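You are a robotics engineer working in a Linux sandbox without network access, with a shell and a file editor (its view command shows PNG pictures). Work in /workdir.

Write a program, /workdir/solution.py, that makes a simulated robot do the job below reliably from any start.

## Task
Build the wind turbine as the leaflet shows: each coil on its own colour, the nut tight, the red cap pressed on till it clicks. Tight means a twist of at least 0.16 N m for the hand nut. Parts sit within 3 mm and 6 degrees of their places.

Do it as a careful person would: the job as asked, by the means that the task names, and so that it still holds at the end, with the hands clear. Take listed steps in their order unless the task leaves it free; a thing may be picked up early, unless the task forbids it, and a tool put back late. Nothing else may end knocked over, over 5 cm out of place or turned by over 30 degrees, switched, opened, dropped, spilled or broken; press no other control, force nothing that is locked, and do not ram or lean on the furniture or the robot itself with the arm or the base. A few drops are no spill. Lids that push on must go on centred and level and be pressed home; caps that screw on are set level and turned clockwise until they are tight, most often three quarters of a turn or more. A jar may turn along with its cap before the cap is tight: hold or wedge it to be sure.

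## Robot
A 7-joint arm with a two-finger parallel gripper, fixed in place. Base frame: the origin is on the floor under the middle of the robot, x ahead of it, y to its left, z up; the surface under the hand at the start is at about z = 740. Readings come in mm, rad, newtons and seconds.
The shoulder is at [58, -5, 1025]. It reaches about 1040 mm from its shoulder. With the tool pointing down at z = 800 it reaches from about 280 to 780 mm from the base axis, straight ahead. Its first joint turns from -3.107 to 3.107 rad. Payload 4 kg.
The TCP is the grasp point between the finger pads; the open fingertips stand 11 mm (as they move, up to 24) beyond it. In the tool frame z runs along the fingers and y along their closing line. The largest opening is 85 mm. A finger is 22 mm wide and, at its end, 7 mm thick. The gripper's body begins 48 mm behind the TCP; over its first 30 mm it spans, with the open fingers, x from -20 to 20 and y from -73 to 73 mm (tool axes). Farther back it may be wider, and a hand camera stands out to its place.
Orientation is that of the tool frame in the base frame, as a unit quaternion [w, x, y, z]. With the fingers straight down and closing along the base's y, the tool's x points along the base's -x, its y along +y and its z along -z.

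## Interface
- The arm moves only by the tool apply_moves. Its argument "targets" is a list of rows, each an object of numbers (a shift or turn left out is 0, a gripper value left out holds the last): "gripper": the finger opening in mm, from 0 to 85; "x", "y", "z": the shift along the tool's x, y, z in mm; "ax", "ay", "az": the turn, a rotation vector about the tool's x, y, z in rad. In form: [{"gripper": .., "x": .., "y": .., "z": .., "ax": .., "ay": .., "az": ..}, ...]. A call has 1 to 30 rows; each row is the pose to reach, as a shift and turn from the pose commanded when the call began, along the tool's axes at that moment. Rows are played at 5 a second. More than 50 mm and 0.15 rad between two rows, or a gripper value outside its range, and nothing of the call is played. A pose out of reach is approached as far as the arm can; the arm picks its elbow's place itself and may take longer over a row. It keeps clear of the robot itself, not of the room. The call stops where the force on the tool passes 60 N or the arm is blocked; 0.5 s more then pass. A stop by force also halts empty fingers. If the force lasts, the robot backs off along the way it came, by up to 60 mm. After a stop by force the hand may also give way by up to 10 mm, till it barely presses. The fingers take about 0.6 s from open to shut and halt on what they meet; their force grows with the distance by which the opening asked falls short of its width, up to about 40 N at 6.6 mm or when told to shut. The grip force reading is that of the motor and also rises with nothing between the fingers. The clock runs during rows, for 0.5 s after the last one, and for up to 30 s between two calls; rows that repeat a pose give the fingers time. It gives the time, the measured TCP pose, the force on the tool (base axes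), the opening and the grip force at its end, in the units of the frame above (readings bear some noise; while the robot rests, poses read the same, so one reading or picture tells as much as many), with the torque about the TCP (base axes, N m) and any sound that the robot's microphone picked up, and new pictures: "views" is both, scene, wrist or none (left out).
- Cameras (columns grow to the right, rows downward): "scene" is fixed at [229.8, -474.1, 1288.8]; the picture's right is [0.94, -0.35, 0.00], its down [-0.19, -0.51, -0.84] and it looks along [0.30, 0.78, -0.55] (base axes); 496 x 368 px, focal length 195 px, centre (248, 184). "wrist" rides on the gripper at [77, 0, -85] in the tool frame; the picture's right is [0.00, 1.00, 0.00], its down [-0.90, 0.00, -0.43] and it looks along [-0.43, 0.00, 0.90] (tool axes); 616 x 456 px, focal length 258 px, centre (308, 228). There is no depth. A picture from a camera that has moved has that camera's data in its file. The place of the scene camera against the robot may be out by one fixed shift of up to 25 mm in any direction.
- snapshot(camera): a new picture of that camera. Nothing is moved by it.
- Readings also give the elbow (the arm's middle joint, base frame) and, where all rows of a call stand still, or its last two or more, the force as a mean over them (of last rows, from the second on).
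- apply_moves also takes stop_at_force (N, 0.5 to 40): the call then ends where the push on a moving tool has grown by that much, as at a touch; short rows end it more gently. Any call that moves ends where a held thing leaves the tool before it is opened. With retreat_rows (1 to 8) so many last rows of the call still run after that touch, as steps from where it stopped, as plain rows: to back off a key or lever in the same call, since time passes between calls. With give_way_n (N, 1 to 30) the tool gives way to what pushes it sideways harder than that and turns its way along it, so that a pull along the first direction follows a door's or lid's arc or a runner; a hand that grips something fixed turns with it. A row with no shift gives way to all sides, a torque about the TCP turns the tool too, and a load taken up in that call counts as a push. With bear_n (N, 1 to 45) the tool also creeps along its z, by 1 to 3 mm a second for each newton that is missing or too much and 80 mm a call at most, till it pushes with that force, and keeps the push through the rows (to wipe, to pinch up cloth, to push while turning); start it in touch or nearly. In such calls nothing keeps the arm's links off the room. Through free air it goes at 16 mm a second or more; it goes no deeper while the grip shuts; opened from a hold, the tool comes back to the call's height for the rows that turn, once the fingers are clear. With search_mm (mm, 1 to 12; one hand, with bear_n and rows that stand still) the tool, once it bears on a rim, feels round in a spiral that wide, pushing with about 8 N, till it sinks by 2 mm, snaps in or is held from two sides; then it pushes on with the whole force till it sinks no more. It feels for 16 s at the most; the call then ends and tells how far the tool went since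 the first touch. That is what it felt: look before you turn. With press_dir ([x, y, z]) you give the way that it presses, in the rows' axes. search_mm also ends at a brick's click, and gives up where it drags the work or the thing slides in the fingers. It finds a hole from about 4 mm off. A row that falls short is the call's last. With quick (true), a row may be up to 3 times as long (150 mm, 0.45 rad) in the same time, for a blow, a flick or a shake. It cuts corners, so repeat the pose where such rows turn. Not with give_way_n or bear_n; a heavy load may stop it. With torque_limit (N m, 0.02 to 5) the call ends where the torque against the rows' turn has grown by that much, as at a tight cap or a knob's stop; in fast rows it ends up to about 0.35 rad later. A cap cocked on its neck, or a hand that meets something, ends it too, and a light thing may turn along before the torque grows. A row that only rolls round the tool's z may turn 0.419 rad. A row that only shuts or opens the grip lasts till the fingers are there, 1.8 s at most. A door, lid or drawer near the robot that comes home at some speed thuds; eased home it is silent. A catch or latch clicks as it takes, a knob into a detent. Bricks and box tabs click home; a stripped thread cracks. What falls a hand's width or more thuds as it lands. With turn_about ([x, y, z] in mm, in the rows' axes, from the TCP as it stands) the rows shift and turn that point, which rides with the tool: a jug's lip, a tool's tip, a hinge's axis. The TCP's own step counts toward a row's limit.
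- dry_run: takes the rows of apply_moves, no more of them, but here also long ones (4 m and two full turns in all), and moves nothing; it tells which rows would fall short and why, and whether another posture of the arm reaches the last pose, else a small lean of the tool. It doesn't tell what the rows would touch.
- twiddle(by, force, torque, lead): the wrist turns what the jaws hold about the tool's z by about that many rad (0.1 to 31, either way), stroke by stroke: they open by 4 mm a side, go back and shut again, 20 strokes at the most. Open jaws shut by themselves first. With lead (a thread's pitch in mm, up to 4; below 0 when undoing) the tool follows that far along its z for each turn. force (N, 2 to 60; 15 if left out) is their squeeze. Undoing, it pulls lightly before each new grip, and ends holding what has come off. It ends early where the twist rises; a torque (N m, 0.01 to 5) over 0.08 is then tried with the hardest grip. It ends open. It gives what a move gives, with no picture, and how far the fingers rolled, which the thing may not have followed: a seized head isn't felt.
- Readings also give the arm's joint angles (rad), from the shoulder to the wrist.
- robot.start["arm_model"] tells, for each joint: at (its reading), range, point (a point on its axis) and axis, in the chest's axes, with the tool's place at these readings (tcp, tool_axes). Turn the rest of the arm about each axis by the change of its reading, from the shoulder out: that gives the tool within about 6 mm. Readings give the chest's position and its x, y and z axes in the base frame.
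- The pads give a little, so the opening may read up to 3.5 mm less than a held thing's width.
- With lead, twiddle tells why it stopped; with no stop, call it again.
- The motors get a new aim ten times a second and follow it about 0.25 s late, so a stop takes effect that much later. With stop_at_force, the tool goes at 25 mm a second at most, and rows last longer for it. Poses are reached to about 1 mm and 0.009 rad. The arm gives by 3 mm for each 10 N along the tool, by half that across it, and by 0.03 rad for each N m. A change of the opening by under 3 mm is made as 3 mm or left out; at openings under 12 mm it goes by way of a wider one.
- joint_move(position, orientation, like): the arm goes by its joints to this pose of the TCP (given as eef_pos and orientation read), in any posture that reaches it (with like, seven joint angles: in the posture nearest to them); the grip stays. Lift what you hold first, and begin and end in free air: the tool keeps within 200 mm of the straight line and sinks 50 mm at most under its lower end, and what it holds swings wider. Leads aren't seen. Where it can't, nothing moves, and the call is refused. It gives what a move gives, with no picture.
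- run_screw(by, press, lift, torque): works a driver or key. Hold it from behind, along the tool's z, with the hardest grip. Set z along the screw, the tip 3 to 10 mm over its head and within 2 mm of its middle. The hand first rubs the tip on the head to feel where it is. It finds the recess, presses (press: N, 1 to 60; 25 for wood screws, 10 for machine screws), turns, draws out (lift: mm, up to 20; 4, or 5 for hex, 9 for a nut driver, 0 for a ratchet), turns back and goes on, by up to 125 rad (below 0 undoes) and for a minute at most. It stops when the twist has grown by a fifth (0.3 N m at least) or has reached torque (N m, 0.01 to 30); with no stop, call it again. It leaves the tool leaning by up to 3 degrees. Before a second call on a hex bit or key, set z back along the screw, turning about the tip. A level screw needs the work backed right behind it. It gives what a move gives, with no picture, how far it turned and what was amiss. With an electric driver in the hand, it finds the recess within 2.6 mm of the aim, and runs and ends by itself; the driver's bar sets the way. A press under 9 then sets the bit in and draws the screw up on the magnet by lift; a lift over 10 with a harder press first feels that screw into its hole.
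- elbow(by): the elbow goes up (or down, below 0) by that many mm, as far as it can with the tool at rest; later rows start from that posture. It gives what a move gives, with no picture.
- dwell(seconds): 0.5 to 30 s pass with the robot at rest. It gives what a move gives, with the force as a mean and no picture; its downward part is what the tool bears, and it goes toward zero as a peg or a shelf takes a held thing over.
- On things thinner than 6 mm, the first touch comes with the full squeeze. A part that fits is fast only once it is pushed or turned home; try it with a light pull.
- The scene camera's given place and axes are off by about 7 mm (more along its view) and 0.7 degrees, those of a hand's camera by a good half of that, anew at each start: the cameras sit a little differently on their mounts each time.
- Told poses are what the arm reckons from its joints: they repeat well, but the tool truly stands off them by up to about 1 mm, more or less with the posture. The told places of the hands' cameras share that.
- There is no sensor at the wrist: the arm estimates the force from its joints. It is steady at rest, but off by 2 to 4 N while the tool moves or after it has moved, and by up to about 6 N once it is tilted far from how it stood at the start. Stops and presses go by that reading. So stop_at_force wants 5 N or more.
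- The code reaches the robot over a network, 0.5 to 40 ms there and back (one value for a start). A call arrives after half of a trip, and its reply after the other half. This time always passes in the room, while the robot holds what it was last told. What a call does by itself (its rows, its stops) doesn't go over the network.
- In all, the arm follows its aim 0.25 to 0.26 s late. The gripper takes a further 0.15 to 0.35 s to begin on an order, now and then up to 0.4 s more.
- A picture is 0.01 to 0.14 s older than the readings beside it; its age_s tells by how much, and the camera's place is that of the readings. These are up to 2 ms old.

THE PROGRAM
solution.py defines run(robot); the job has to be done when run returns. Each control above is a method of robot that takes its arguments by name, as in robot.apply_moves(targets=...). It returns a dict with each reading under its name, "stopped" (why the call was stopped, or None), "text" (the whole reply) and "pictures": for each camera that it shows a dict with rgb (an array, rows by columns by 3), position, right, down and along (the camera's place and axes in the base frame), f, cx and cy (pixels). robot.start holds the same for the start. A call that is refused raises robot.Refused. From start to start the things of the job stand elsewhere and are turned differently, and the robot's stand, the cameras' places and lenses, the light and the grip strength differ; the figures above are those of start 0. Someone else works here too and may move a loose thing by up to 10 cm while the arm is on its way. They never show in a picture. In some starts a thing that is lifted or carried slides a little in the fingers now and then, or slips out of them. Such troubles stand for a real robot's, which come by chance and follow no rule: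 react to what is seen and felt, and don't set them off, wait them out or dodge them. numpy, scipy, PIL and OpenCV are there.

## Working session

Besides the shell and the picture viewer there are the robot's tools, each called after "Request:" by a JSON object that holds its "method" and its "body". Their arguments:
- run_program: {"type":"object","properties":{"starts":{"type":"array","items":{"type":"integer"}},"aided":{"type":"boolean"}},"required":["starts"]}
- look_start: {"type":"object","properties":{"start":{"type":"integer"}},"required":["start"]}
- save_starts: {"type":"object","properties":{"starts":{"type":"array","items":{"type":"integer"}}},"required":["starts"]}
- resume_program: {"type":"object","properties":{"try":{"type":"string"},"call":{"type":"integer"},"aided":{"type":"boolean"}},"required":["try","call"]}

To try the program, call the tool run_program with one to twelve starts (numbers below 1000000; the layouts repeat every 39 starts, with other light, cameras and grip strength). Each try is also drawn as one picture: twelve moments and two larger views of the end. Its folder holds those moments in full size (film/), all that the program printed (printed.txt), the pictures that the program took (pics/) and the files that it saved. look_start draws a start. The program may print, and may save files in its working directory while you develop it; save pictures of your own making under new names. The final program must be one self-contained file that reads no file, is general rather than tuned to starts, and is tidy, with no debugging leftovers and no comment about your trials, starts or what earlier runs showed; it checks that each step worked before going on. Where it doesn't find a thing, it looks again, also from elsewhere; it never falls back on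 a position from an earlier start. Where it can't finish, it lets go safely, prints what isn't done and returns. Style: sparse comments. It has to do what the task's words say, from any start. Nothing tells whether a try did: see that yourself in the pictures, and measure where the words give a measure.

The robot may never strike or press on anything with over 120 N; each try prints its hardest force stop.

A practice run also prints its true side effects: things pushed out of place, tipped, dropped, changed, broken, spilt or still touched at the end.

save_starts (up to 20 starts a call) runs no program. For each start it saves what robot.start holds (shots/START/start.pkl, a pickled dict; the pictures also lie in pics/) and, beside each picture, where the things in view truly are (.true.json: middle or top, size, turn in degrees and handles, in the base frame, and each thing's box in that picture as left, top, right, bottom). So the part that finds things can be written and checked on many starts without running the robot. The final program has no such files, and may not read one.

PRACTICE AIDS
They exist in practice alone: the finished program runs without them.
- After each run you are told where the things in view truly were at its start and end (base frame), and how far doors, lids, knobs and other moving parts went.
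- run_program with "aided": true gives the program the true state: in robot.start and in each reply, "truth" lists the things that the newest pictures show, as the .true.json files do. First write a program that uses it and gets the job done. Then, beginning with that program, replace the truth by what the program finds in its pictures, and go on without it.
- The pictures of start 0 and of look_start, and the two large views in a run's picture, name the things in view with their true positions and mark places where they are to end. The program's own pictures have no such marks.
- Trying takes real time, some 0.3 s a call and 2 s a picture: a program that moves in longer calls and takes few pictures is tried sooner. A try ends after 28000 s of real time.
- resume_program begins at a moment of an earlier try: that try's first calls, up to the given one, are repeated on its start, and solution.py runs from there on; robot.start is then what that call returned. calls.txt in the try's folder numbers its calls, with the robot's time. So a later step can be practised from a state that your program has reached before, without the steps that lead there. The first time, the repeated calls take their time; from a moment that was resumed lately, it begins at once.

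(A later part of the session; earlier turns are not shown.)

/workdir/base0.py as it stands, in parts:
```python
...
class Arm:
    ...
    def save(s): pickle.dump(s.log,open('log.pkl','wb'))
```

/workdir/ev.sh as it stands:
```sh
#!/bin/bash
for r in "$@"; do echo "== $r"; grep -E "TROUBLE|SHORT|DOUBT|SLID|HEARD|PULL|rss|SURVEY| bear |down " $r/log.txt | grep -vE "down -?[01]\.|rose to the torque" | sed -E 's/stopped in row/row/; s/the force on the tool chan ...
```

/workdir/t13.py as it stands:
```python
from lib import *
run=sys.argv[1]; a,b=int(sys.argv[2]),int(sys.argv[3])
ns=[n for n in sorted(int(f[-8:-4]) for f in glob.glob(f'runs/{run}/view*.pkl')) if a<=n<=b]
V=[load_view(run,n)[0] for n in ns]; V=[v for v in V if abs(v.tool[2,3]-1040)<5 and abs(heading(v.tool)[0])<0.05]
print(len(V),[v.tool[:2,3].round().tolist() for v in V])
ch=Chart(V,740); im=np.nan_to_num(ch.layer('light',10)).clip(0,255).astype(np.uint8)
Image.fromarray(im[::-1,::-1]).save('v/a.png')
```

```bash
cd /workdir; rm -rf src_v4c; cp -r src src_v4c; ./ev.sh runs/023* | grep -v "SURVEY missing {}" | grep -v rss | cut -c1-105; ls runs/023_start7/film | head -20
```

```text
== runs/023_start11
[191] DOUBT scoop [ 406.53 -270.48  740.64] 116 0.0
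[191] TROUBLE something has been moved
[393] SHORT row 13: force
[393]    down 8.74 [ 0.3 -1.3  0.2] [-0.29, -0.15, 8.74, 0.07, 0.22, -0.09]
[405] SHORT row 16: the torque grew by the amount asked
[410] SHORT row 8: the torque grew by the amount asked
[426] SHORT row 6: force
[426]    down 9.61 [-1.4  0.5 -0.8] [-0.04, 0.3, 9.61, 0.17, 0.19, -0.02]
[431] SHORT row 6: force
[432] SHORT row 6: it sank and bears again, or is held from two sides
[432]    bear 8 S [ 539.89   99.1  1005.19] [-1.2  1.9 -0.1] topped in row 6: it sank and bears agai
[434]    down 2.3 [-1.8  1.3  4. ] [-0.47, 0.73, 2.3, -0.02, -0.63, -0.16]
[436] HEARD snap
[436]    bear 18 {} [ 539.6    99.59 1003.95] [-6.8  1.7 17.9] 1.0]] | heard: snap
== runs/023_start12
[352] SHORT row 13: force
[352]    down 8.86 [0.3 1.4 2.2] [-0.48, -1.23, 8.86, 0.31, -0.03, -0.08]
[368] SHORT row 4: the torque grew by the amount asked
[402] SHORT row 6: force
[402]    down 8.72 [-0.7  2.4  0.6] [0.47, -0.09, 8.72, 0.16, 0.23, -0.15]
[407]    down 2.26 [-1.4  1.9  4.5] [0.01, 0.57, 2.25, -0.24, -0.35, 0.33]
[409]    bear 18 {} [ 590.42  100.1  1003.15] [-2.6  2.3 17.1] 1.0]]
[414] SHORT row 6: force
[415] HEARD snap
[415]    bear 45 {} [ 590.92   99.9  1021.85] [-9.2  1.  42.5] .0002, 1.0]] | heard: snap
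== runs/023_start18
[302] DOUBT cover disc [490.99 525.53 738.57] 157 8.665485
[302] TROUBLE something has been moved
[417] SHORT row 13: force
[417]    down 8.27 [-2.   1.8  0.8] [-0.53, 1.26, 8.27, -0.05, 0.2, -0.03]
[433] SHORT row 11: the torque grew by the amount asked
[449] SHORT row 7: force
[451]    bear 18 {} [ 581.64  -18.64 1003.16] [-3.5  1.8 18.7] .0001, 1.0]]
[456] SHORT row 6: force
[457] HEARD snap
[457]    bear 45 {} [ 582.04  -19.24 1021.46] [-8.4  2.7 43.2] .0001, 1.0]] | heard: snap
== runs/023_start19
[42] DOUBT yellow coil [509.3  238.56 740.08] 55 0.5626683
[42] TROUBLE something has been moved
[77] SURVEY missing {'magnet disc': 1}
[97] SHORT row 5: the held thing left the tool
[97] TROUBLE the yellow coil did not come up
[288]    hold [1.4, -0.02, 2.0, 0.0, -0.0, 0.0] 0.82 172 25.9 SLID
[305]    hold [-0.0, -0.03, 1.14, 0.0, 0.0, 0.0] 0.87 54 6.1 SLID
[439] SHORT row 5: the held thing left the tool
[439] TROUBLE the bearing did not come up
[533] SHORT row 12: force
[533]    down 9.52 [ 0.9 -3.8  2.8] [-0.21, -1.03, 9.52, -0.33, -0.09, 0.06]
[549] SHORT row 6: the torque grew by the amount asked
[565]    down 2.31 [ 2.2 -1.   4.4] [-0.11, -0.76, 2.31, 0.1, -0.08, -0.09]
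[567]    bear 18 {} [ 640.93   98.38 1004.5 ] [ 0.1 -2.8 18.1] .0001, 1.0]]
[572] SHORT row 6: force
[573] HEARD snap
[573]    bear 45 {} [ 641.13   98.88 1021.3 ] [-3.6 -0.8 40.3] 002, 1.0]] | heard: snap
== runs/023_start43
[229] DOUBT pegged disc [ 732.08 -157.31  739.65] 158 17.412504
[229] TROUBLE something has been moved
[241] TROUBLE it found no way there; nothing moved
[451] SHORT row 13: force
[451]    down 8.85 [-1.2 -2.7  2.5] [-1.02, -0.23, 8.85, -0.08, -0.06, -0.17]
[467] SHORT row 10: the torque grew by the amount asked
[483]    down 2.3 [-3.  -2.7  6.1] [-0.07, -0.25, 2.3, -0.21, -0.16, -0.13]
[485]    bear 18 {} [ 690.73   50.26 1003.66] [-5.5 -2.5 17.2] 1.0]]
[490] SHORT row 6: force
[491] HEARD snap
[491]    bear 45 {} [ 690.73   50.16 1021.36] [-9.9 -0.4 42. ] .0001, 1.0]] | heard: snap
== runs/023_start5
[41] DOUBT yellow coil [512.67 203.43 740.16] 55 0.0
[41] TROUBLE something has been moved
[191]    hold [0.71, -0.02, 1.01, 0.0, 0.0, -0.0] 0.74 48 28.7 SLID
[225]    hold [0.01, -0.26, 2.57, -0.0, 0.0, 0.0] 0.71 58 6.1 SLID
[296] SHORT row 5: the held thing left the tool
[296] TROUBLE the scoop did not come up
[349] SHORT row 5: the held thing left the tool
[349] TROUBLE the scoop did not come up
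[370] SURVEY missing {'scoop': 1}
[404] TROUBLE the scoop is not between the fingers
[428] SURVEY missing {'scoop': 1}
[450]    hold [1.68, -0.1, 2.22, -0.7, 3.47, 0.47] 0.87 107 66.7 SLID
[482]    hold [0.01, -0.06, -6.57, -0.0, -0.0, -0.0] 0.55 62 6.1 SLID
[500] SHORT row 8: force
[500]    down 3.0 [0.4 1.7 0.7] [-0.28, -0.57, 3.12, -0.12, 0.25, 0.1]
[515]    hold [-0.0, 0.05, -2.23, -0.0, 0.0, 0.0] 0.89 57 6.1 SLID
[532] HEARD thud
[532] SHORT row 8: the held thing left the tool
[532] TROUBLE row 8: the held thing left the tool
[637] SHORT row 13: force
[637]    down 9.68 [-0.1 -0.3  1.8] [0.04, -0.53, 9.68, -0.14, -0.24, -0.01]
[653] SHORT row 14: the torque grew by the amount asked
[669]    down 2.37 [ 1.5 -1.1  4.2] [0.72, -0.55, 2.37, -0.22, -0.33, 0.05]
[671] HEARD snap
[671]    bear 18 {} [ 665.06  171.53 1003.39] [-1.3 -1.3 17.2] .0001, 1.0]] | heard: snap
== runs/023_start7
[373] SHORT row 13: force
[373]    down 9.04 [-0.5  1.2  3.5] [0.09, -0.01, 9.04, -0.01, -0.02, -0.09]
[383] SHORT row 14: the torque grew by the amount asked
[386] SHORT row 4: the torque grew by the amount asked
[395] SHORT row 7: the torque grew by the amount asked
[411] SHORT row 6: force
[411]    down 9.49 [0.2 0.  3.1] [0.65, -0.42, 9.49, -0.04, 0.0, 0.07]
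[418]    bear 18 {} [590.7   99.67 999.91] [-2.9  0.9 17.8] .0001, 1.0]]
[423] SHORT row 6: force
[424] HEARD snap
[424]    bear 45 {} [ 590.9    99.67 1022.11] [-9.   0.2 43.8] .0001, 1.0]] | heard: snap
== runs/023_start9
[150]    hold [0.92, 0.03, 1.3, -0.0, 0.0, -0.0] 0.81 54 29.2 SLID
[198]    hold [-0.02, -0.2, 6.94, -0.0, 0.0, 0.0] 0.73 63 5.9 SLID
[217]    hold [-0.0, -0.11, 9.39, 0.0, 0.0, 0.0] 0.76 67 5.9 SLID
[252]    hold [0.05, -0.03, 9.26, 0.0, 0.0, -0.0] 0.96 71 5.9 SLID
[370] SHORT row 6: force
[370]    down 25.01 [ 1.4 -0.1  0.3] [-1.43, -0.25, 25.0, -0.09, 0.14, -0.09]
[375] SHORT row 6: force
[376] SHORT row 6: it sank and bears again, or is held from two sides
[376]    bear 8 S [640.13   0.42 993.63] [ 1.6 -1.7  2.1] topped in row 6: it sank and bears again, 
[378] SHORT row 3: force
[378]    down 7.89 [ 0.6 -1.2  1.6] [-1.92, 0.31, 7.89, -0.41, -0.51, 0.06]
[386] SHORT row 4: the torque grew by the amount asked
[393] SHORT row 13: the torque grew by the amount asked
[409]    hold [0.55, -0.0, -1.7, 0.0, -0.0, -0.0] 0.94 23 21.6 SLID
[428]    down 2.51 [0.9 0.1 4.5] [-0.34, -0.84, 2.5, -0.24, -0.0, 0.22]
[430] HEARD snap
[430]    bear 18 {} [ 640.95    0.52 1000.45] [-2.   0.1 13.6] 1.0]] | heard: snap
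00_0s.png
01_40s.png
02_65s.png
03_118s.png
04_164s.png
05_211s.png
06_297s.png
07_369s.png
08_511s.png
09_704s.png
10_784s.png
11_887s.png
```

```bash
cd /workdir && cat > ends.py <<'E'
# the end of each try, side by side, cut round the turbine
import sys,glob,json
from PIL import Image,ImageDraw
import numpy as np
ims=[]
for r in sys.argv[1:]:
    f=sorted(glob.glob(r+'/pics/*wrist.png'),key=lambda f:int(f.split('/')[-1].split('_')[0]))[-1]
    im=Image.open(f).convert('RGB').resize((308,228)); ImageDraw.Draw(im).text((3,3),r.split('/')[1],fill=(0,255,0)); ims.append(np.array(im))
while len(ims)%4: ims.append(ims[0]*0)
Image.fromarray(np.vstack([np.hstack(ims[i:i+4]) for i in range(0,len(ims),4)])).save('v/a.png')
E
python3 ends.py runs/023*
```

```text
(no output)
```

View /workdir/v/a.png

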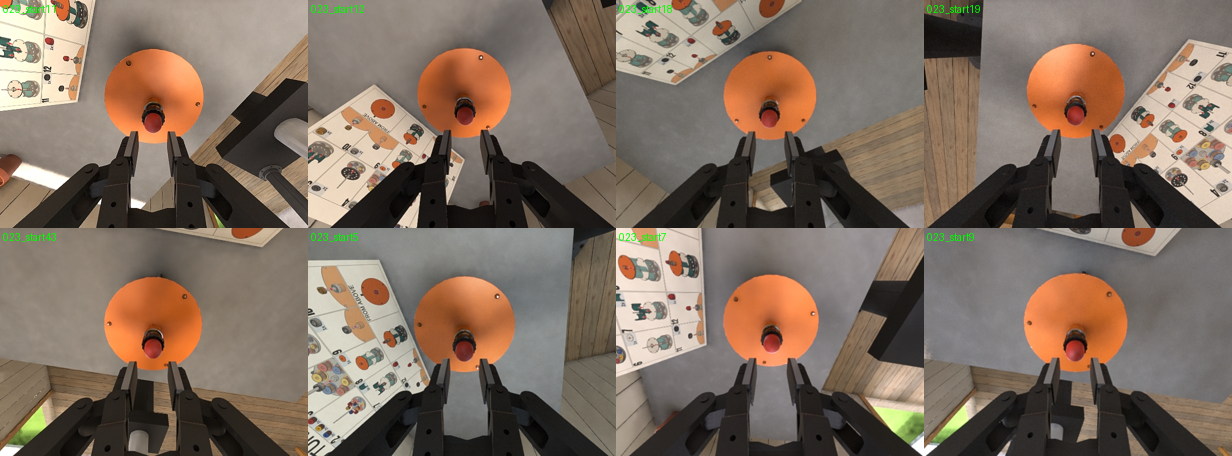

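```bash
cd /workdir && export OMP_NUM_THREADS=1; f(){ grep -vE " pic |found|CHECKPOINT|inf None" runs/$1/log.txt | sed -E 's/ [0-9]+s ([0-9]+r)\]/]/' | awk -F'[][]' -v a=$2 -v b=$3 '$2>=a && $2<=b' | cut -c1-150; }; f 023_start5 380 404 | grep -v SUSPECT; echo; f 023_start5 440 458; echo; f 023_start19 77 90| grep -v travel; f 023_start43 238 243; grep -E "^\[77.*found" runs/023_start19/log.txt | cut -c12-80 | head -12; python3 t13.py 023_start19 43 70
```

```text
[380]    stray scoop free 0.83 [472.1  125.73 768.31] 90 -> 0.81 [471.91 125.87 768.81] 90 560
[380] plan scoop 108 18.1 [0, 0]
[380] travel 16 rows to [425.75  16.97 862.95 -34.61   0.  ]
[382]    sight scoop [0.14, -0.01, 0.0, -0.0, -0.0, 0.04] 0.91 112
[384]    sight scoop [-0.08, -0.29, 0.0, 0.0, -0.0, -0.23] 0.86 226
[386]    grip 66.7 40.3 [-0.1 -1.   0.3]
[387]    taken [-0.98, -0.15, 0.48, -0.0, 0.02, 0.09] 0.93 101
[388] travel 10 rows to [521.19  32.15 805.78 -62.06   0.02]
[390]    hold [-0.0, 0.07, 0.13, -0.0, -0.0, -0.0] 0.92 101 66.7 
[392]    down -0.15 [ 1.3 -0.6  3.8] [0.94, 0.19, -0.17, -0.15, 0.06, -0.21]
[393]    hold [0.0, 0.07, 0.09, -0.0, -0.0, -0.0] 0.82 101 66.7 
[396]    placed scoop [1.34, 0.75, -0.24, 0.0, 0.0, -3.86] 0.51 113
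[396] plan scoop 108 5.2 [-35, 55]
[396] travel 5 rows to [517.33  33.02 866.5  -63.02 -35.  ]
[398]    sight scoop [4.43, 4.61, 0.0, -0.0, 0.0, -0.08] 0.61 132
[400]    sight scoop [-0.12, -0.14, 0.0, -0.0, 0.0, -0.01] 0.63 244
[402]    grip 58.3 0.1 [ 0.2  0.6 -1.6]
[404] TROUBLE the scoop is not between the fingers

[442]    sight scoop [-0.09, -0.02, 0.0, -0.0, 0.0, -0.1] 0.93 116
[444]    sight scoop [-0.1, -0.13, 0.0, -0.0, 0.0, -0.13] 0.94 236
[446]    grip 66.7 40.1 [-0.9  1.1 -0.1]
[447]    taken [0.03, 0.12, 0.43, -0.1, -0.04, -0.15] 0.9 106
[448] travel 24 rows to [552.26  -1.67 811.19  91.67 -55.04]
[450]    hold [1.68, -0.1, 2.22, -0.7, 3.47, 0.47] 0.87 107 66.7 SLID
[452]    down 0.48 [ 0.3 -2.6  3.8] [0.57, -0.36, 0.47, 0.03, -0.06, 0.11]
[453]    hold [-0.09, -0.03, 0.07, 0.0, -0.0, -0.0] 0.58 107 66.7 
[456]    placed scoop [0.14, -0.45, 0.2, 0.0, 0.0, -0.34] 0.66 129
[456] plan scoop 0 5.9 [0, 0]
[456] travel 14 rows to [547.23   2.63 882.21   9.37  -0.  ]
[458]    sight scoop [0.37, -0.51, 0.0, 0.0, 0.0, -0.59] 0.66 116

[77]    stray yellow coil free 0.98 [458.9  233.65 747.72] 1 -> 0.99 [458.97 233.72 748.08] 0 275
[77] SURVEY missing {'magnet disc': 1}
[77] SUSPECT magnet disc [654.   309.   763.34] 7
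[88]    stray magnet disc free 0.96 [654.63 311.39 752.9 ] 0 -> 0.96 [654.58 311.4  753.08] 0 1137
[88] SUSPECT magnet disc [576.   234.   763.34] 7
[88] SUSPECT magnet disc [640.33  77.86 780.95] 7
[88] plan yellow coil 0 12.6 [18, 18]
[238] travel 8 rows to [ 430.     46.13 1039.65  -46.13  -25.  ]
[242] travel 21 rows to [ 455.52  -46.42 1039.65   46.42  -25.  ]
5r]    found cover disc [646.85 550.99 740.08] 53.1 1.0
5r]    found pegged disc [ 656.43 -130.77  740.08] 58.7 1.0
5r]    found scoop [405.16 -18.02 740.08] 91.6 0.93
5r]    found scoop [ 470.97 -211.02  740.08] -105.5 0.91
5r]    found scoop [ 617.55 -384.21  740.08] -34.7 0.91
5r]    found scoop [471.01 -34.68 740.08] 62.2 0.9
5r]    found scoop [ 536.11 -360.87  740.08] -95.1 0.9
5r]    found scoop [ 447.45 -139.88  740.08] 26.3 0.89
5r]    found blue coil [431.58 170.95 740.08] -0.0 1.0
5r]    found blue coil [410.51 559.12 740.08] -0.0 1.0
5r]    found red coil [422.59 342.79 740.08] -0.0 1.0
5r]    found bearing [490.78 130.69 740.08] -0.0 1.0
10 [[357.0, -379.0], [357.0, -150.0], [357.0, 80.0], [357.0, 310.0], [357.0, 520.0], [620.0, 310.0], [620.0, 81.0], [621.0, -149.0], [621.0, -380.0], [571.0, 98.0]]
```

View /workdir/v/a.png

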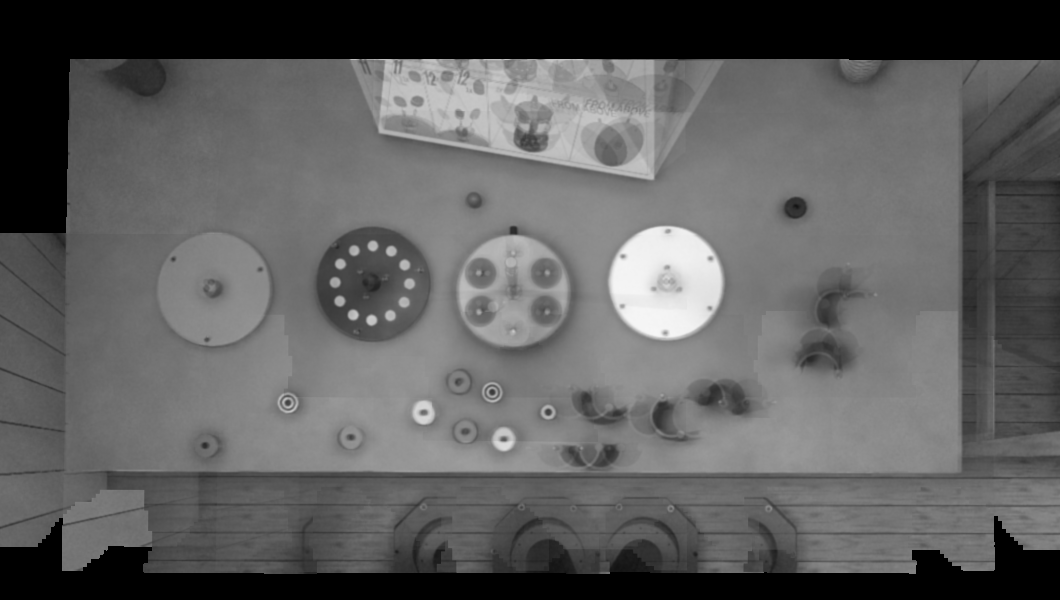

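```bash
cd /workdir; ls; wc -l src/*; cat build.sh
```

```text
base0.py
base1.py
build.sh
ends.py
ev.sh
ev2.sh
exp_drop.py
exp_rescue.py
lg.sh
lib.py
m0.npy
meas.py
meas2.py
pics
runs
seqs.pkl
shots
sol_v3_dev.py
solution.py
src
src_v1
src_v2
src_v4a
src_v4b
src_v4c
start0
states
t0.py
t1.py
t10.py
t11.py
t12.py
t13.py
t14.py
t2.py
t3.py
t4.py
t5.py
t6.py
t7.py
t8.py
t9.py
v
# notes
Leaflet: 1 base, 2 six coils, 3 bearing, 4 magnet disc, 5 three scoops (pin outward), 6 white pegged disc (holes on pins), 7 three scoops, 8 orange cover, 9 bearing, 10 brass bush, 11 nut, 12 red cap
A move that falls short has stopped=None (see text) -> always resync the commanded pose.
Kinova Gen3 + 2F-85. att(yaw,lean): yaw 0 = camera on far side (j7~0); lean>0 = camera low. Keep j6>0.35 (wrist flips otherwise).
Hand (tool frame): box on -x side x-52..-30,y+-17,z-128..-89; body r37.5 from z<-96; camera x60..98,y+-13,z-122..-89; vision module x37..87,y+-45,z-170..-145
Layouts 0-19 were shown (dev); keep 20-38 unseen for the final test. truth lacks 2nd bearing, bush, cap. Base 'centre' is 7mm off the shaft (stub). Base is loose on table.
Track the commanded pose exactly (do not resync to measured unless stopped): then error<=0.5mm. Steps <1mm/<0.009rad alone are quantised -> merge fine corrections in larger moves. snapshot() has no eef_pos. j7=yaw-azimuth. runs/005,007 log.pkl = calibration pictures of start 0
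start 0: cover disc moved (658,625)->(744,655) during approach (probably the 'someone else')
Wrist cam: pinhole, f right, centre = told-0.5px; mount error ~5mm/0.6deg per start (fit 6 dof on base patches, meas.py). Base top z=758, patches r23 at radius 56.
Told camera position = eef_pos + const bias(0.5mm, base frame) + 0.15 noise -> take tool pose from the camera data.
DIMS (above table): base r85 top18, collar r12 top28, coil pegs r4 top32, shaft r5 to 221, M8 to 247, black stub 14 long on a yellow patch's side. coil r18 h16 hole5.3; bearing r15 h12 rings 12.2/8.3/5.4; magnet disc r85 t8 hub r13 h26 bore5.35, pegs r3 h10 at radius 22 & 76 (yaw+120k), magnets r7.5 at 56 (15deg off); white t5 hub h23, holes r3.75 at 76 (yaw+120k), pegs at +60; cover same w/o pegs; scoop posts r6.5 chord54 h60 pin to 70, x=inner->pin, apex at +y; bush r11 h12; nut r15.6 h14 hole4.2; cap r11 h22 dome.
Stack: bearing 28, magnet 40, scoops 48, white 108, scoops 113, cover 173, bearing 196, bush 208, nut ~220. Leaflet rotor yaw: lower pegs at stub direction-90+120k (keep it so).
Plan: leaned (35deg, camera low) grasps guide parts down the shaft; move base closer if >~630 from shoulder; src/*.py concatenated by build.sh into solution.py
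  166 src/a_geom.py
  233 src/b_parts.py
  179 src/c2_survey.py
   76 src/c3_stray.py
  213 src/c_vision.py
   98 src/d_arm.py
  430 src/e_plan.py
  235 src/f_scout.py
  262 src/g_build.py
  103 src/z_debug.py
 1995 total
#!/bin/bash
cd /workdir
F="src/a_geom.py src/b_parts.py src/c_vision.py src/c2_survey.py src/c3_stray.py src/d_arm.py src/e_plan.py src/f_scout.py src/g_build.py"
python3 - "$1" $F <<'P'
import sys
s="\n\n\n".join(open(f).read().strip("\n") for f in sys.argv[2:])+"\n"
if sys.argv[1]=="final": s="".join(l for l in s.splitlines(True) if not l.rstrip().endswith("#dbg"))
else: s+=open("src/z_debug.py").read()
open("solution.py","w").write(s)
compile(s,"solution.py","exec")
print(len(s.splitlines()),"lines")
P
```

```bash
cd /workdir; cat src/a_geom.py src/b_parts.py
```

```text
"""Builds the wind turbine kit in the leaflet's twelve steps, guided by the wrist camera."""
import copy
import itertools
from collections import namedtuple
from functools import lru_cache

import cv2
import numpy as np
from numpy.linalg import inv
from scipy.ndimage import distance_transform_edt
from scipy.optimize import least_squares
from scipy.spatial import cKDTree
from scipy.spatial.transform import Rotation

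DEG = np.pi / 180
UP = np.array([0.0, 0.0, 1.0])


class Trouble(Exception):
    """A step did not work; it may be tried again."""


# ---------------------------------------------------------------- geometry

def wrap(a, period=2 * np.pi):
    return (a + period / 2) % period - period / 2


def polar(r, a, z=0.0):
    return np.stack(np.broadcast_arrays(r * np.cos(a), r * np.sin(a), z), -1)


def unit(v):
    return v / (np.linalg.norm(v, axis=-1, keepdims=True) + 1e-12)


def rot(vector):
    return Rotation.from_rotvec(vector).as_matrix()


def rotvec(matrix):
    return Rotation.from_matrix(matrix).as_rotvec()


def frame(p, R=np.eye(3)):
    T = np.eye(4)
    T[:3, :3], T[:3, 3] = R, p
    return T


def flat(p, yaw=0.0):
    return frame(p, rot(UP * yaw))


def carry(T, points):
    return points @ T[:3, :3].T + T[:3, 3]


def shifted(T, d):
    return frame(T[:3, 3] + d, T[:3, :3])


def raised(poses, by):
    return poses + np.outer([0, 0, by, 0], [0, 0, 0, 1])


def yaw_of(T):
    return np.arctan2(-T[0, 1], T[1, 1])


def tilt_of(T):
    return np.arccos(np.clip(T[2, 2], -1, 1))


def steps(start, goal, length, angle):
    """Evenly spaced poses that lead straight to the goal."""
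    d, turn = goal[:3, 3] - start[:3, 3], rotvec(goal[:3, :3] @ start[:3, :3].T)
    n = int(max(np.linalg.norm(d) / length, np.linalg.norm(turn) / angle)) + 1
    return [frame(start[:3, 3] + d * t, rot(turn * t) @ start[:3, :3]) for t in np.arange(1, n + 1) / n]


def gap(a, b):
    return float(np.hypot(a[0] - b[0], a[1] - b[1]))


def attitude(yaw, lean=0.0):
    """Tool axes: the camera's side points along yaw, and the hand leans over to that side."""
    yaw, lean = np.broadcast_arrays(yaw, lean)
    x = polar(np.cos(lean), yaw, -np.sin(lean))
    y = polar(1.0, yaw - np.pi / 2)
    return np.stack([x, y, np.cross(x, y)], -1)


def heading(T):
    """Yaw and lean of a tool pose."""
    return np.arctan2(T[..., 0, 1], -T[..., 1, 1]), np.arctan2(-T[..., 2, 0], -T[..., 2, 2])


# ---------------------------------------------------------------- arm and hand

SHOULDER = np.array([60.0, 0.0, 1025.0])
UPPER_ARM, FOREARM, HAND_LENGTH = 420.8, 314.3, 309.5
LENS = frame([77.0, 0.0, -84.3], rot([0, -0.4446, 0]) @ rot(UP * np.pi / 2))


def azimuth(p):
    return np.arctan2(p[..., 1], p[..., 0] - SHOULDER[0])


def posture(p, R):
    """Elbow-up joint angles, their least room to a limit (rad), the elbow and the wrist."""
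    x, z = R[..., 0], R[..., 2]
    wrist = p - HAND_LENGTH * z
    az, w = azimuth(wrist), wrist - SHOULDER
    fold = ((w ** 2).sum(-1) - UPPER_ARM ** 2 - FOREARM ** 2) / (2 * UPPER_ARM * FOREARM)
    q4 = np.arccos(np.clip(fold, -1, 1))
    q2 = (np.arctan2(np.hypot(w[..., 0], w[..., 1]), w[..., 2])
          - np.arctan2(FOREARM * np.sin(q4), UPPER_ARM + FOREARM * np.cos(q4)))
    fore = polar(np.sin(q2 + q4), az, np.cos(q2 + q4))
    under = polar(np.cos(q2 + q4), az, -np.sin(q2 + q4))
    along = (z * fore).sum(-1)
    q6 = np.arccos(np.clip(along, -1, 1))
    q5 = np.arctan2((z * polar(1.0, az - np.pi / 2)).sum(-1), (z * under).sum(-1))
    x0 = unit(fore - along[..., None] * z)
    q7 = np.arctan2((np.cross(x, x0) * z).sum(-1), (x0 * x).sum(-1))
    room = np.min([q4 - 0.3, 2.45 - q4, q6 - 0.3, 2.0 - q6, 2.2 - abs(q5), 2.92 - abs(q7)], 0)
    elbow = SHOULDER + UPPER_ARM * polar(np.sin(q2), az, np.cos(q2))
    return np.stack([az, q2, 0 * az, q4, q5, q6, q7], -1), room, elbow, wrist


def tip_length(opening):
    """How far the fingertips stand beyond the TCP; they swing out as they close."""
    return 11 + 0.93 * (np.sqrt(57.15 ** 2 - (opening / 2 - 5) ** 2) - 43.1)


def hand_boxes(opening):
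    """The gripper as boxes (low corner, high corner) in the tool frame; the two pads come first."""
    y, z = opening / 2, tip_length(opening)
    finger = [([-11, y, z - 10], [11, y + 8, z]), ([-11, y, z - 38], [11, y + 13, z - 10]),
              ([-14, y, z - 56], [14, y + 29, z - 38]), ([-20, 0, -96], [20, max(66, y + 31), z - 52])]
    boxes = []
    for lo, hi in finger:
        boxes += [(lo, hi), ([lo[0], -hi[1], lo[2]], [hi[0], -lo[1], hi[2]])]
    return np.array(boxes, float)


def box_spheres(lo, hi, radius):
    axes = [np.linspace(a + radius, b - radius, int((b - a) / radius / 1.4 + 0.6))
            if b - a > 2 * radius else [(a + b) / 2] for a, b in zip(lo, hi)]
    return [(*c, radius * 1.22) for c in itertools.product(*axes)]


@lru_cache
def hand_spheres(opening):
    """The hand with its camera, its boxes and the wrist, as spheres (x, y, z, radius)."""
    spheres = []
    for (lo, hi), radius in zip(hand_boxes(opening), (4, 4, 6.5, 6.5, 9, 9, 11, 11)):
        spheres += box_spheres(lo, hi, radius)
    spheres += box_spheres([-53, -18, -129], [-30, 18, -89], 7)
    spheres += box_spheres([58, -15, -124], [99, 15, -88], 10)
    spheres += box_spheres([37, -46, -172], [88, 46, -144], 13)
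    spheres += [(48, 0, -122, 10)] + [(0, 0, z, 40) for z in range(-115, -250, -20)]
    spheres += [(0, 0, z, 52) for z in (-265, -290, -315)]
    return np.array(spheres)


# ---------------------------------------------------------------- the kit (mm, z up from a part's foot)

BORE, SEAT_CIRCLE, INNER_PEGS, OUTER_PEGS = 5.35, 56.0, 22.0, 76.0
BASE_TOP, SHAFT_STEP, SHAFT_TOP = 18.0, 221.0, 247.0
SCOOP_ARC, SCOOP_HEIGHT = 27.0, 60.0
COLOURS = ("yellow", "blue", "red")
FALLEN = 20 * DEG
THIRDS = np.arange(3) * 120 * DEG
CHANNELS = {"light": (0.3, 0.55, 0.15), "red": (1, -1, 0), "yellow": (0, 1, -1), "blue": (-1, 0, 1),
            "teal": (-1, 0.85, 0), "warm": (1, 0, -1)}
CHANNEL_INDEX = {name: i for i, name in enumerate(CHANNELS)}


class Shape:
    """A part as upright cylinders, and as edge points with the contrast to expect across them.

    An edge's sign is 1 where its channel is stronger inside, -1 where it is weaker and 0 for any contrast.
    """

    def __init__(self, radius, height, period=None, open_side=-np.inf):
        self.radius, self.height, self.period, self.open_side = radius, height, period, open_side
        self.solids, self.rims, self.flanks = np.zeros((0, 5)), np.zeros((0, 12)), np.zeros((0, 7))
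        self.fallen = self

    def solid(self, r, z0, z1, at=(0, 0)):
        self.solids = np.vstack([self.solids, [at[0], at[1], r, z0, z1]])

    def rim(self, r, z, channel, sign, at=(0, 0), count=None, arc=(0, 360), outline=False, facing=0):
        count = count or int(np.clip(2.2 * r, 10, 90))
        a = (arc[0] + (arc[1] - arc[0]) * (np.arange(count) + 0.5) / count) * DEG
        tags = np.tile([CHANNEL_INDEX[channel], sign, outline], (count, 1))
        outward = polar(1.0 - abs(facing), a, facing)
        rows = np.c_[polar(r, a, z) + [at[0], at[1], 0], polar(1.0, a + np.pi / 2), outward, tags]
        self.rims = np.vstack([self.rims, rows])

    def flank(self, r, heights, channel, sign, at=(0, 0), slope=0.0):
        for z in heights:
            self.flanks = np.vstack([self.flanks, [at[0], at[1], z, r, slope, CHANNEL_INDEX[channel], sign]])

    def two_faced(self):
        """Gives the shape a twin, for when it has fallen over, with its top's edges on the underside as well."""
        self.fallen = twin = copy.copy(self)
        under = self.rims[self.rims[:, 11] == 0] * [1, 1, -1, 1, 1, 1, 1, 1, -1, 1, 1, 1]
        under[:, 2] += self.height
        twin.rims = np.vstack([self.rims, under])
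        return twin

    def spheres(self):
        """A rough hull, as rows of x, y, z and radius."""
        if self.period == 2 * np.pi:
            rings = [polar(SCOOP_ARC, np.linspace(0, np.pi, 9), z) for z in np.linspace(6, 62, 7)]
        else:
            top = min(self.height, 16) - 5
            rings = [polar(r, np.arange(0, 6.28, 12 / max(r, 12)), z)
                     for r in np.arange(self.radius - 6, 0, -12) for z in (5, top)]
        points = np.vstack(rings)
        return np.c_[points, np.full(len(points), 6.5)]

    def edges(self, eye):
        """Points, normals of their planes through the eye (outward) and tags (channel, sign, outline)."""
        points, outward = self.rims[:, :3], self.rims[:, 6:9]
        normals = unit(np.cross(self.rims[:, 3:6], points - eye))
        normals *= np.sign((normals * outward).sum(1))[:, None]
        # What is marked on a face is lost when that is seen from the side.
        ok = (abs(unit(points - eye)[:, 2]) > 0.3) | (np.hypot(*points[:, :2].T) > 0.9 * self.radius)
        ok |= self.rims[:, 11] > 0
        found = [(points[ok], normals[ok], self.rims[ok, 9:])]
        centre, r, slope = self.flanks[:, :3], self.flanks[:, 3], self.flanks[:, 4]
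        to_eye = eye - centre
        cosine = (r - np.tan(slope) * to_eye[:, 2]) / (np.hypot(to_eye[:, 0], to_eye[:, 1]) + 1e-9)
        for side in (-1, 1):
            a = np.arctan2(to_eye[:, 1], to_eye[:, 0]) + side * np.arccos(np.clip(cosine, -1, 1))
            points = centre + polar(r, a)
            ok = (abs(cosine) < 1) & (points[:, 1] > self.open_side)
            found.append((points[ok], polar(np.cos(slope), a, np.sin(slope))[ok],
                          np.c_[self.flanks[:, 5:], np.ones(len(r))][ok]))
        return [np.concatenate(column) for column in zip(*found)]


def seat_offset(k):
    """Coil seat k of the base; the base's x points to a yellow seat."""
    return polar(SEAT_CIRCLE, k * 60 * DEG, BASE_TOP)


def base_shape():
    shape = Shape(85, SHAFT_TOP, np.pi)
    shape.thickness = BASE_TOP
    shape.solid(85, 0, BASE_TOP)
    shape.solid(12, 0, 28)
    shape.solid(5, 0, SHAFT_TOP)
    for k in range(6):
        shape.solid(4, 0, 32, seat_offset(k))
        shape.rim(23.15, BASE_TOP, COLOURS[k % 3], 1, seat_offset(k), 30)
    return shape


def coil_shape(colour):
    shape = Shape(18, 16)
    shape.solid(18, 0, 16)
    shape.rim(18, 16, colour, 1)
    shape.rim(5.3, 16, "light", -1, count=16)
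    twin = shape.two_faced()
    twin.flank(17.3, (4, 6, 8, 10, 12), "warm", 1)
    for z, facing in ((2, 1), (14, -1)) if colour != "red" else ():
        twin.rim(17.7, z, colour, 1, facing=facing)
    return shape


def bearing_shape():
    shape = Shape(15, 12)
    shape.solid(15, 0, 12)
    shape.rim(12.2, 12, "light", -1, count=32)
    shape.rim(8.3, 12, "light", 1, count=24)
    twin = shape.two_faced()
    twin.flank(15, (2, 4, 6, 8, 10), "light", 0)
    for z in (0.3, 11.7):
        twin.rim(14.9, z, "light", 0, outline=True, count=44)
    return shape


def bush_shape():
    shape = Shape(11, 12)
    shape.solid(10.8, 0.8, 11.7)
    shape.rim(10.7, 11.6, "yellow", 1, outline=True, count=32)
    shape.rim(10.7, 1.0, "yellow", 1, outline=True, count=32)
    shape.flank(10.8, (3, 6, 9), "yellow", 1)
    shape.rim(5.35, 11.3, "light", -1, count=20)
    shape.two_faced()
    return shape


def nut_shape():
    shape = Shape(15.5, 14)
    shape.solid(15.7, 2.8, 11.2)
    shape.solid(12, 0, 13.3)
    shape.rim(15.7, 11.2, "light", -1, outline=True, count=44)
    shape.rim(15.7, 2.8, "light", -1, outline=True, count=44)
    shape.flank(15.7, (4, 7, 10), "light", -1)
    shape.rim(4.24, 13, "light", -1, count=14)
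    shape.two_faced()
    return shape


def cap_shape():
    shape = Shape(11, 22)
    shape.solid(11, 0, 9)
    shape.solid(7, 9, 18)
    shape.rim(10.9, 0.2, "red", 1, outline=True, count=32)
    shape.rim(4.2, 0, "light", -1, count=16)
    shape.flank(11, (2, 4, 6), "red", 1)
    for a in np.arange(2, 80, 2) * DEG:
        shape.flank(11 * np.cos(a), [7.8 + 14 * np.sin(a)], "red", 1, slope=np.arctan(11 / 14 * np.tan(a)))
    return shape


def disc_shape(thickness, channel, sign, pegs=None, holes=False):
    shape = Shape(85, thickness + 18, 120 * DEG)
    shape.thickness, shape.pegs = thickness, pegs
    shape.solid(85, 0, thickness)
    shape.solid(13, 0, shape.height)
    shape.rim(BORE, shape.height, "light", -1, count=20)
    for a in THIRDS:
        if holes:
            shape.rim(3.75, thickness, "light", -1, polar(OUTER_PEGS, a), 16)
        if pegs is not None:
            for r in (INNER_PEGS, OUTER_PEGS):
                shape.solid(3, 0, thickness + 10, polar(r, a + pegs))
    if holes:
        shape.rim(84.7, thickness - 0.2, channel, sign)
    else:
        shape.rim(84.8, thickness - 0.3, channel, sign, outline=True, count=60)
        shape.rim(84.8, 0.3, channel, sign, outline=True, count=60)
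        for k in range(12):
            shape.rim(7.6, thickness, "light", 1, polar(SEAT_CIRCLE, (15 + 30 * k) * DEG), 12)
    return shape


def scoop_shape():
    """Its x runs from the plain post to the post with the pin; the wall bulges towards y."""
    shape = Shape(34, 70, 2 * np.pi, open_side=-7)
    for a in np.linspace(12, 168, 32) * DEG:
        shape.solid(1.8, 0, SCOOP_HEIGHT, polar(26.85, a))
    for z in (0.1, SCOOP_HEIGHT - 0.1):
        shape.rim(28.3, z, "teal", 1, count=30, arc=(15, 165), outline=True)
        shape.rim(25.4, z, "teal", -1, count=30, arc=(15, 165), outline=True)
    heights = np.linspace(4, 56, 12)
    shape.flank(28.3, heights, "teal", 1)
    for x in (-SCOOP_ARC, SCOOP_ARC):
        shape.solid(6.3, 0, SCOOP_HEIGHT, (x, 0))
        shape.flank(6.3, heights, "teal", 1, (x, 0))
        for z in (0.3, SCOOP_HEIGHT - 0.5):
            shape.rim(6.2, z, "teal", 1, (x, 0), 18, outline=True)
    shape.solid(3, 0, 70, (SCOOP_ARC, 0))
    return shape


SHAPES = {"base": base_shape(), "bearing": bearing_shape(), "bush": bush_shape(), "nut": nut_shape(),
          "cap": cap_shape(), "scoop": scoop_shape(),
          "magnet disc": disc_shape(8, "light", -1, pegs=0.0),
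          "pegged disc": disc_shape(5, "light", 1, pegs=60 * DEG, holes=True),
          "cover disc": disc_shape(5, "warm", 1, holes=True),
          **{colour + " coil": coil_shape(colour) for colour in COLOURS}}
KIT = {**dict.fromkeys(SHAPES, 1), "bearing": 2, "scoop": 6, **{colour + " coil": 2 for colour in COLOURS}}


class Thing:
    def __init__(self, kind, pose):
        self.kind, self.shape, self.pose = kind, SHAPES[kind], pose
        self.built = False

    @property
    def at(self):
        return self.pose[:3, 3]

    @property
    def slant(self):
        return np.hypot(*self.pose[:2, 2])

    @property
    def middle(self):
        return carry(self.pose, UP * self.shape.height / 2)

    @property
    def bottom(self):
        return self.cylinders()[:, 3].min()

    def cylinders(self):
        """Upright cylinders that enclose it, as rows of x, y, radius, bottom and top in the base frame."""
        solids = self.shape.solids
        foot, top = (carry(self.pose, solids[:, [0, 1, k]]) for k in (3, 4))
        run, rise = self.slant * (solids[:, 4] - solids[:, 3]) / 2, self.slant * solids[:, 2]
        return np.c_[(foot + top)[:, :2] / 2, solids[:, 2] + run,
                     np.minimum(foot, top)[:, 2] - rise, np.maximum(foot, top)[:, 2] + rise]
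```

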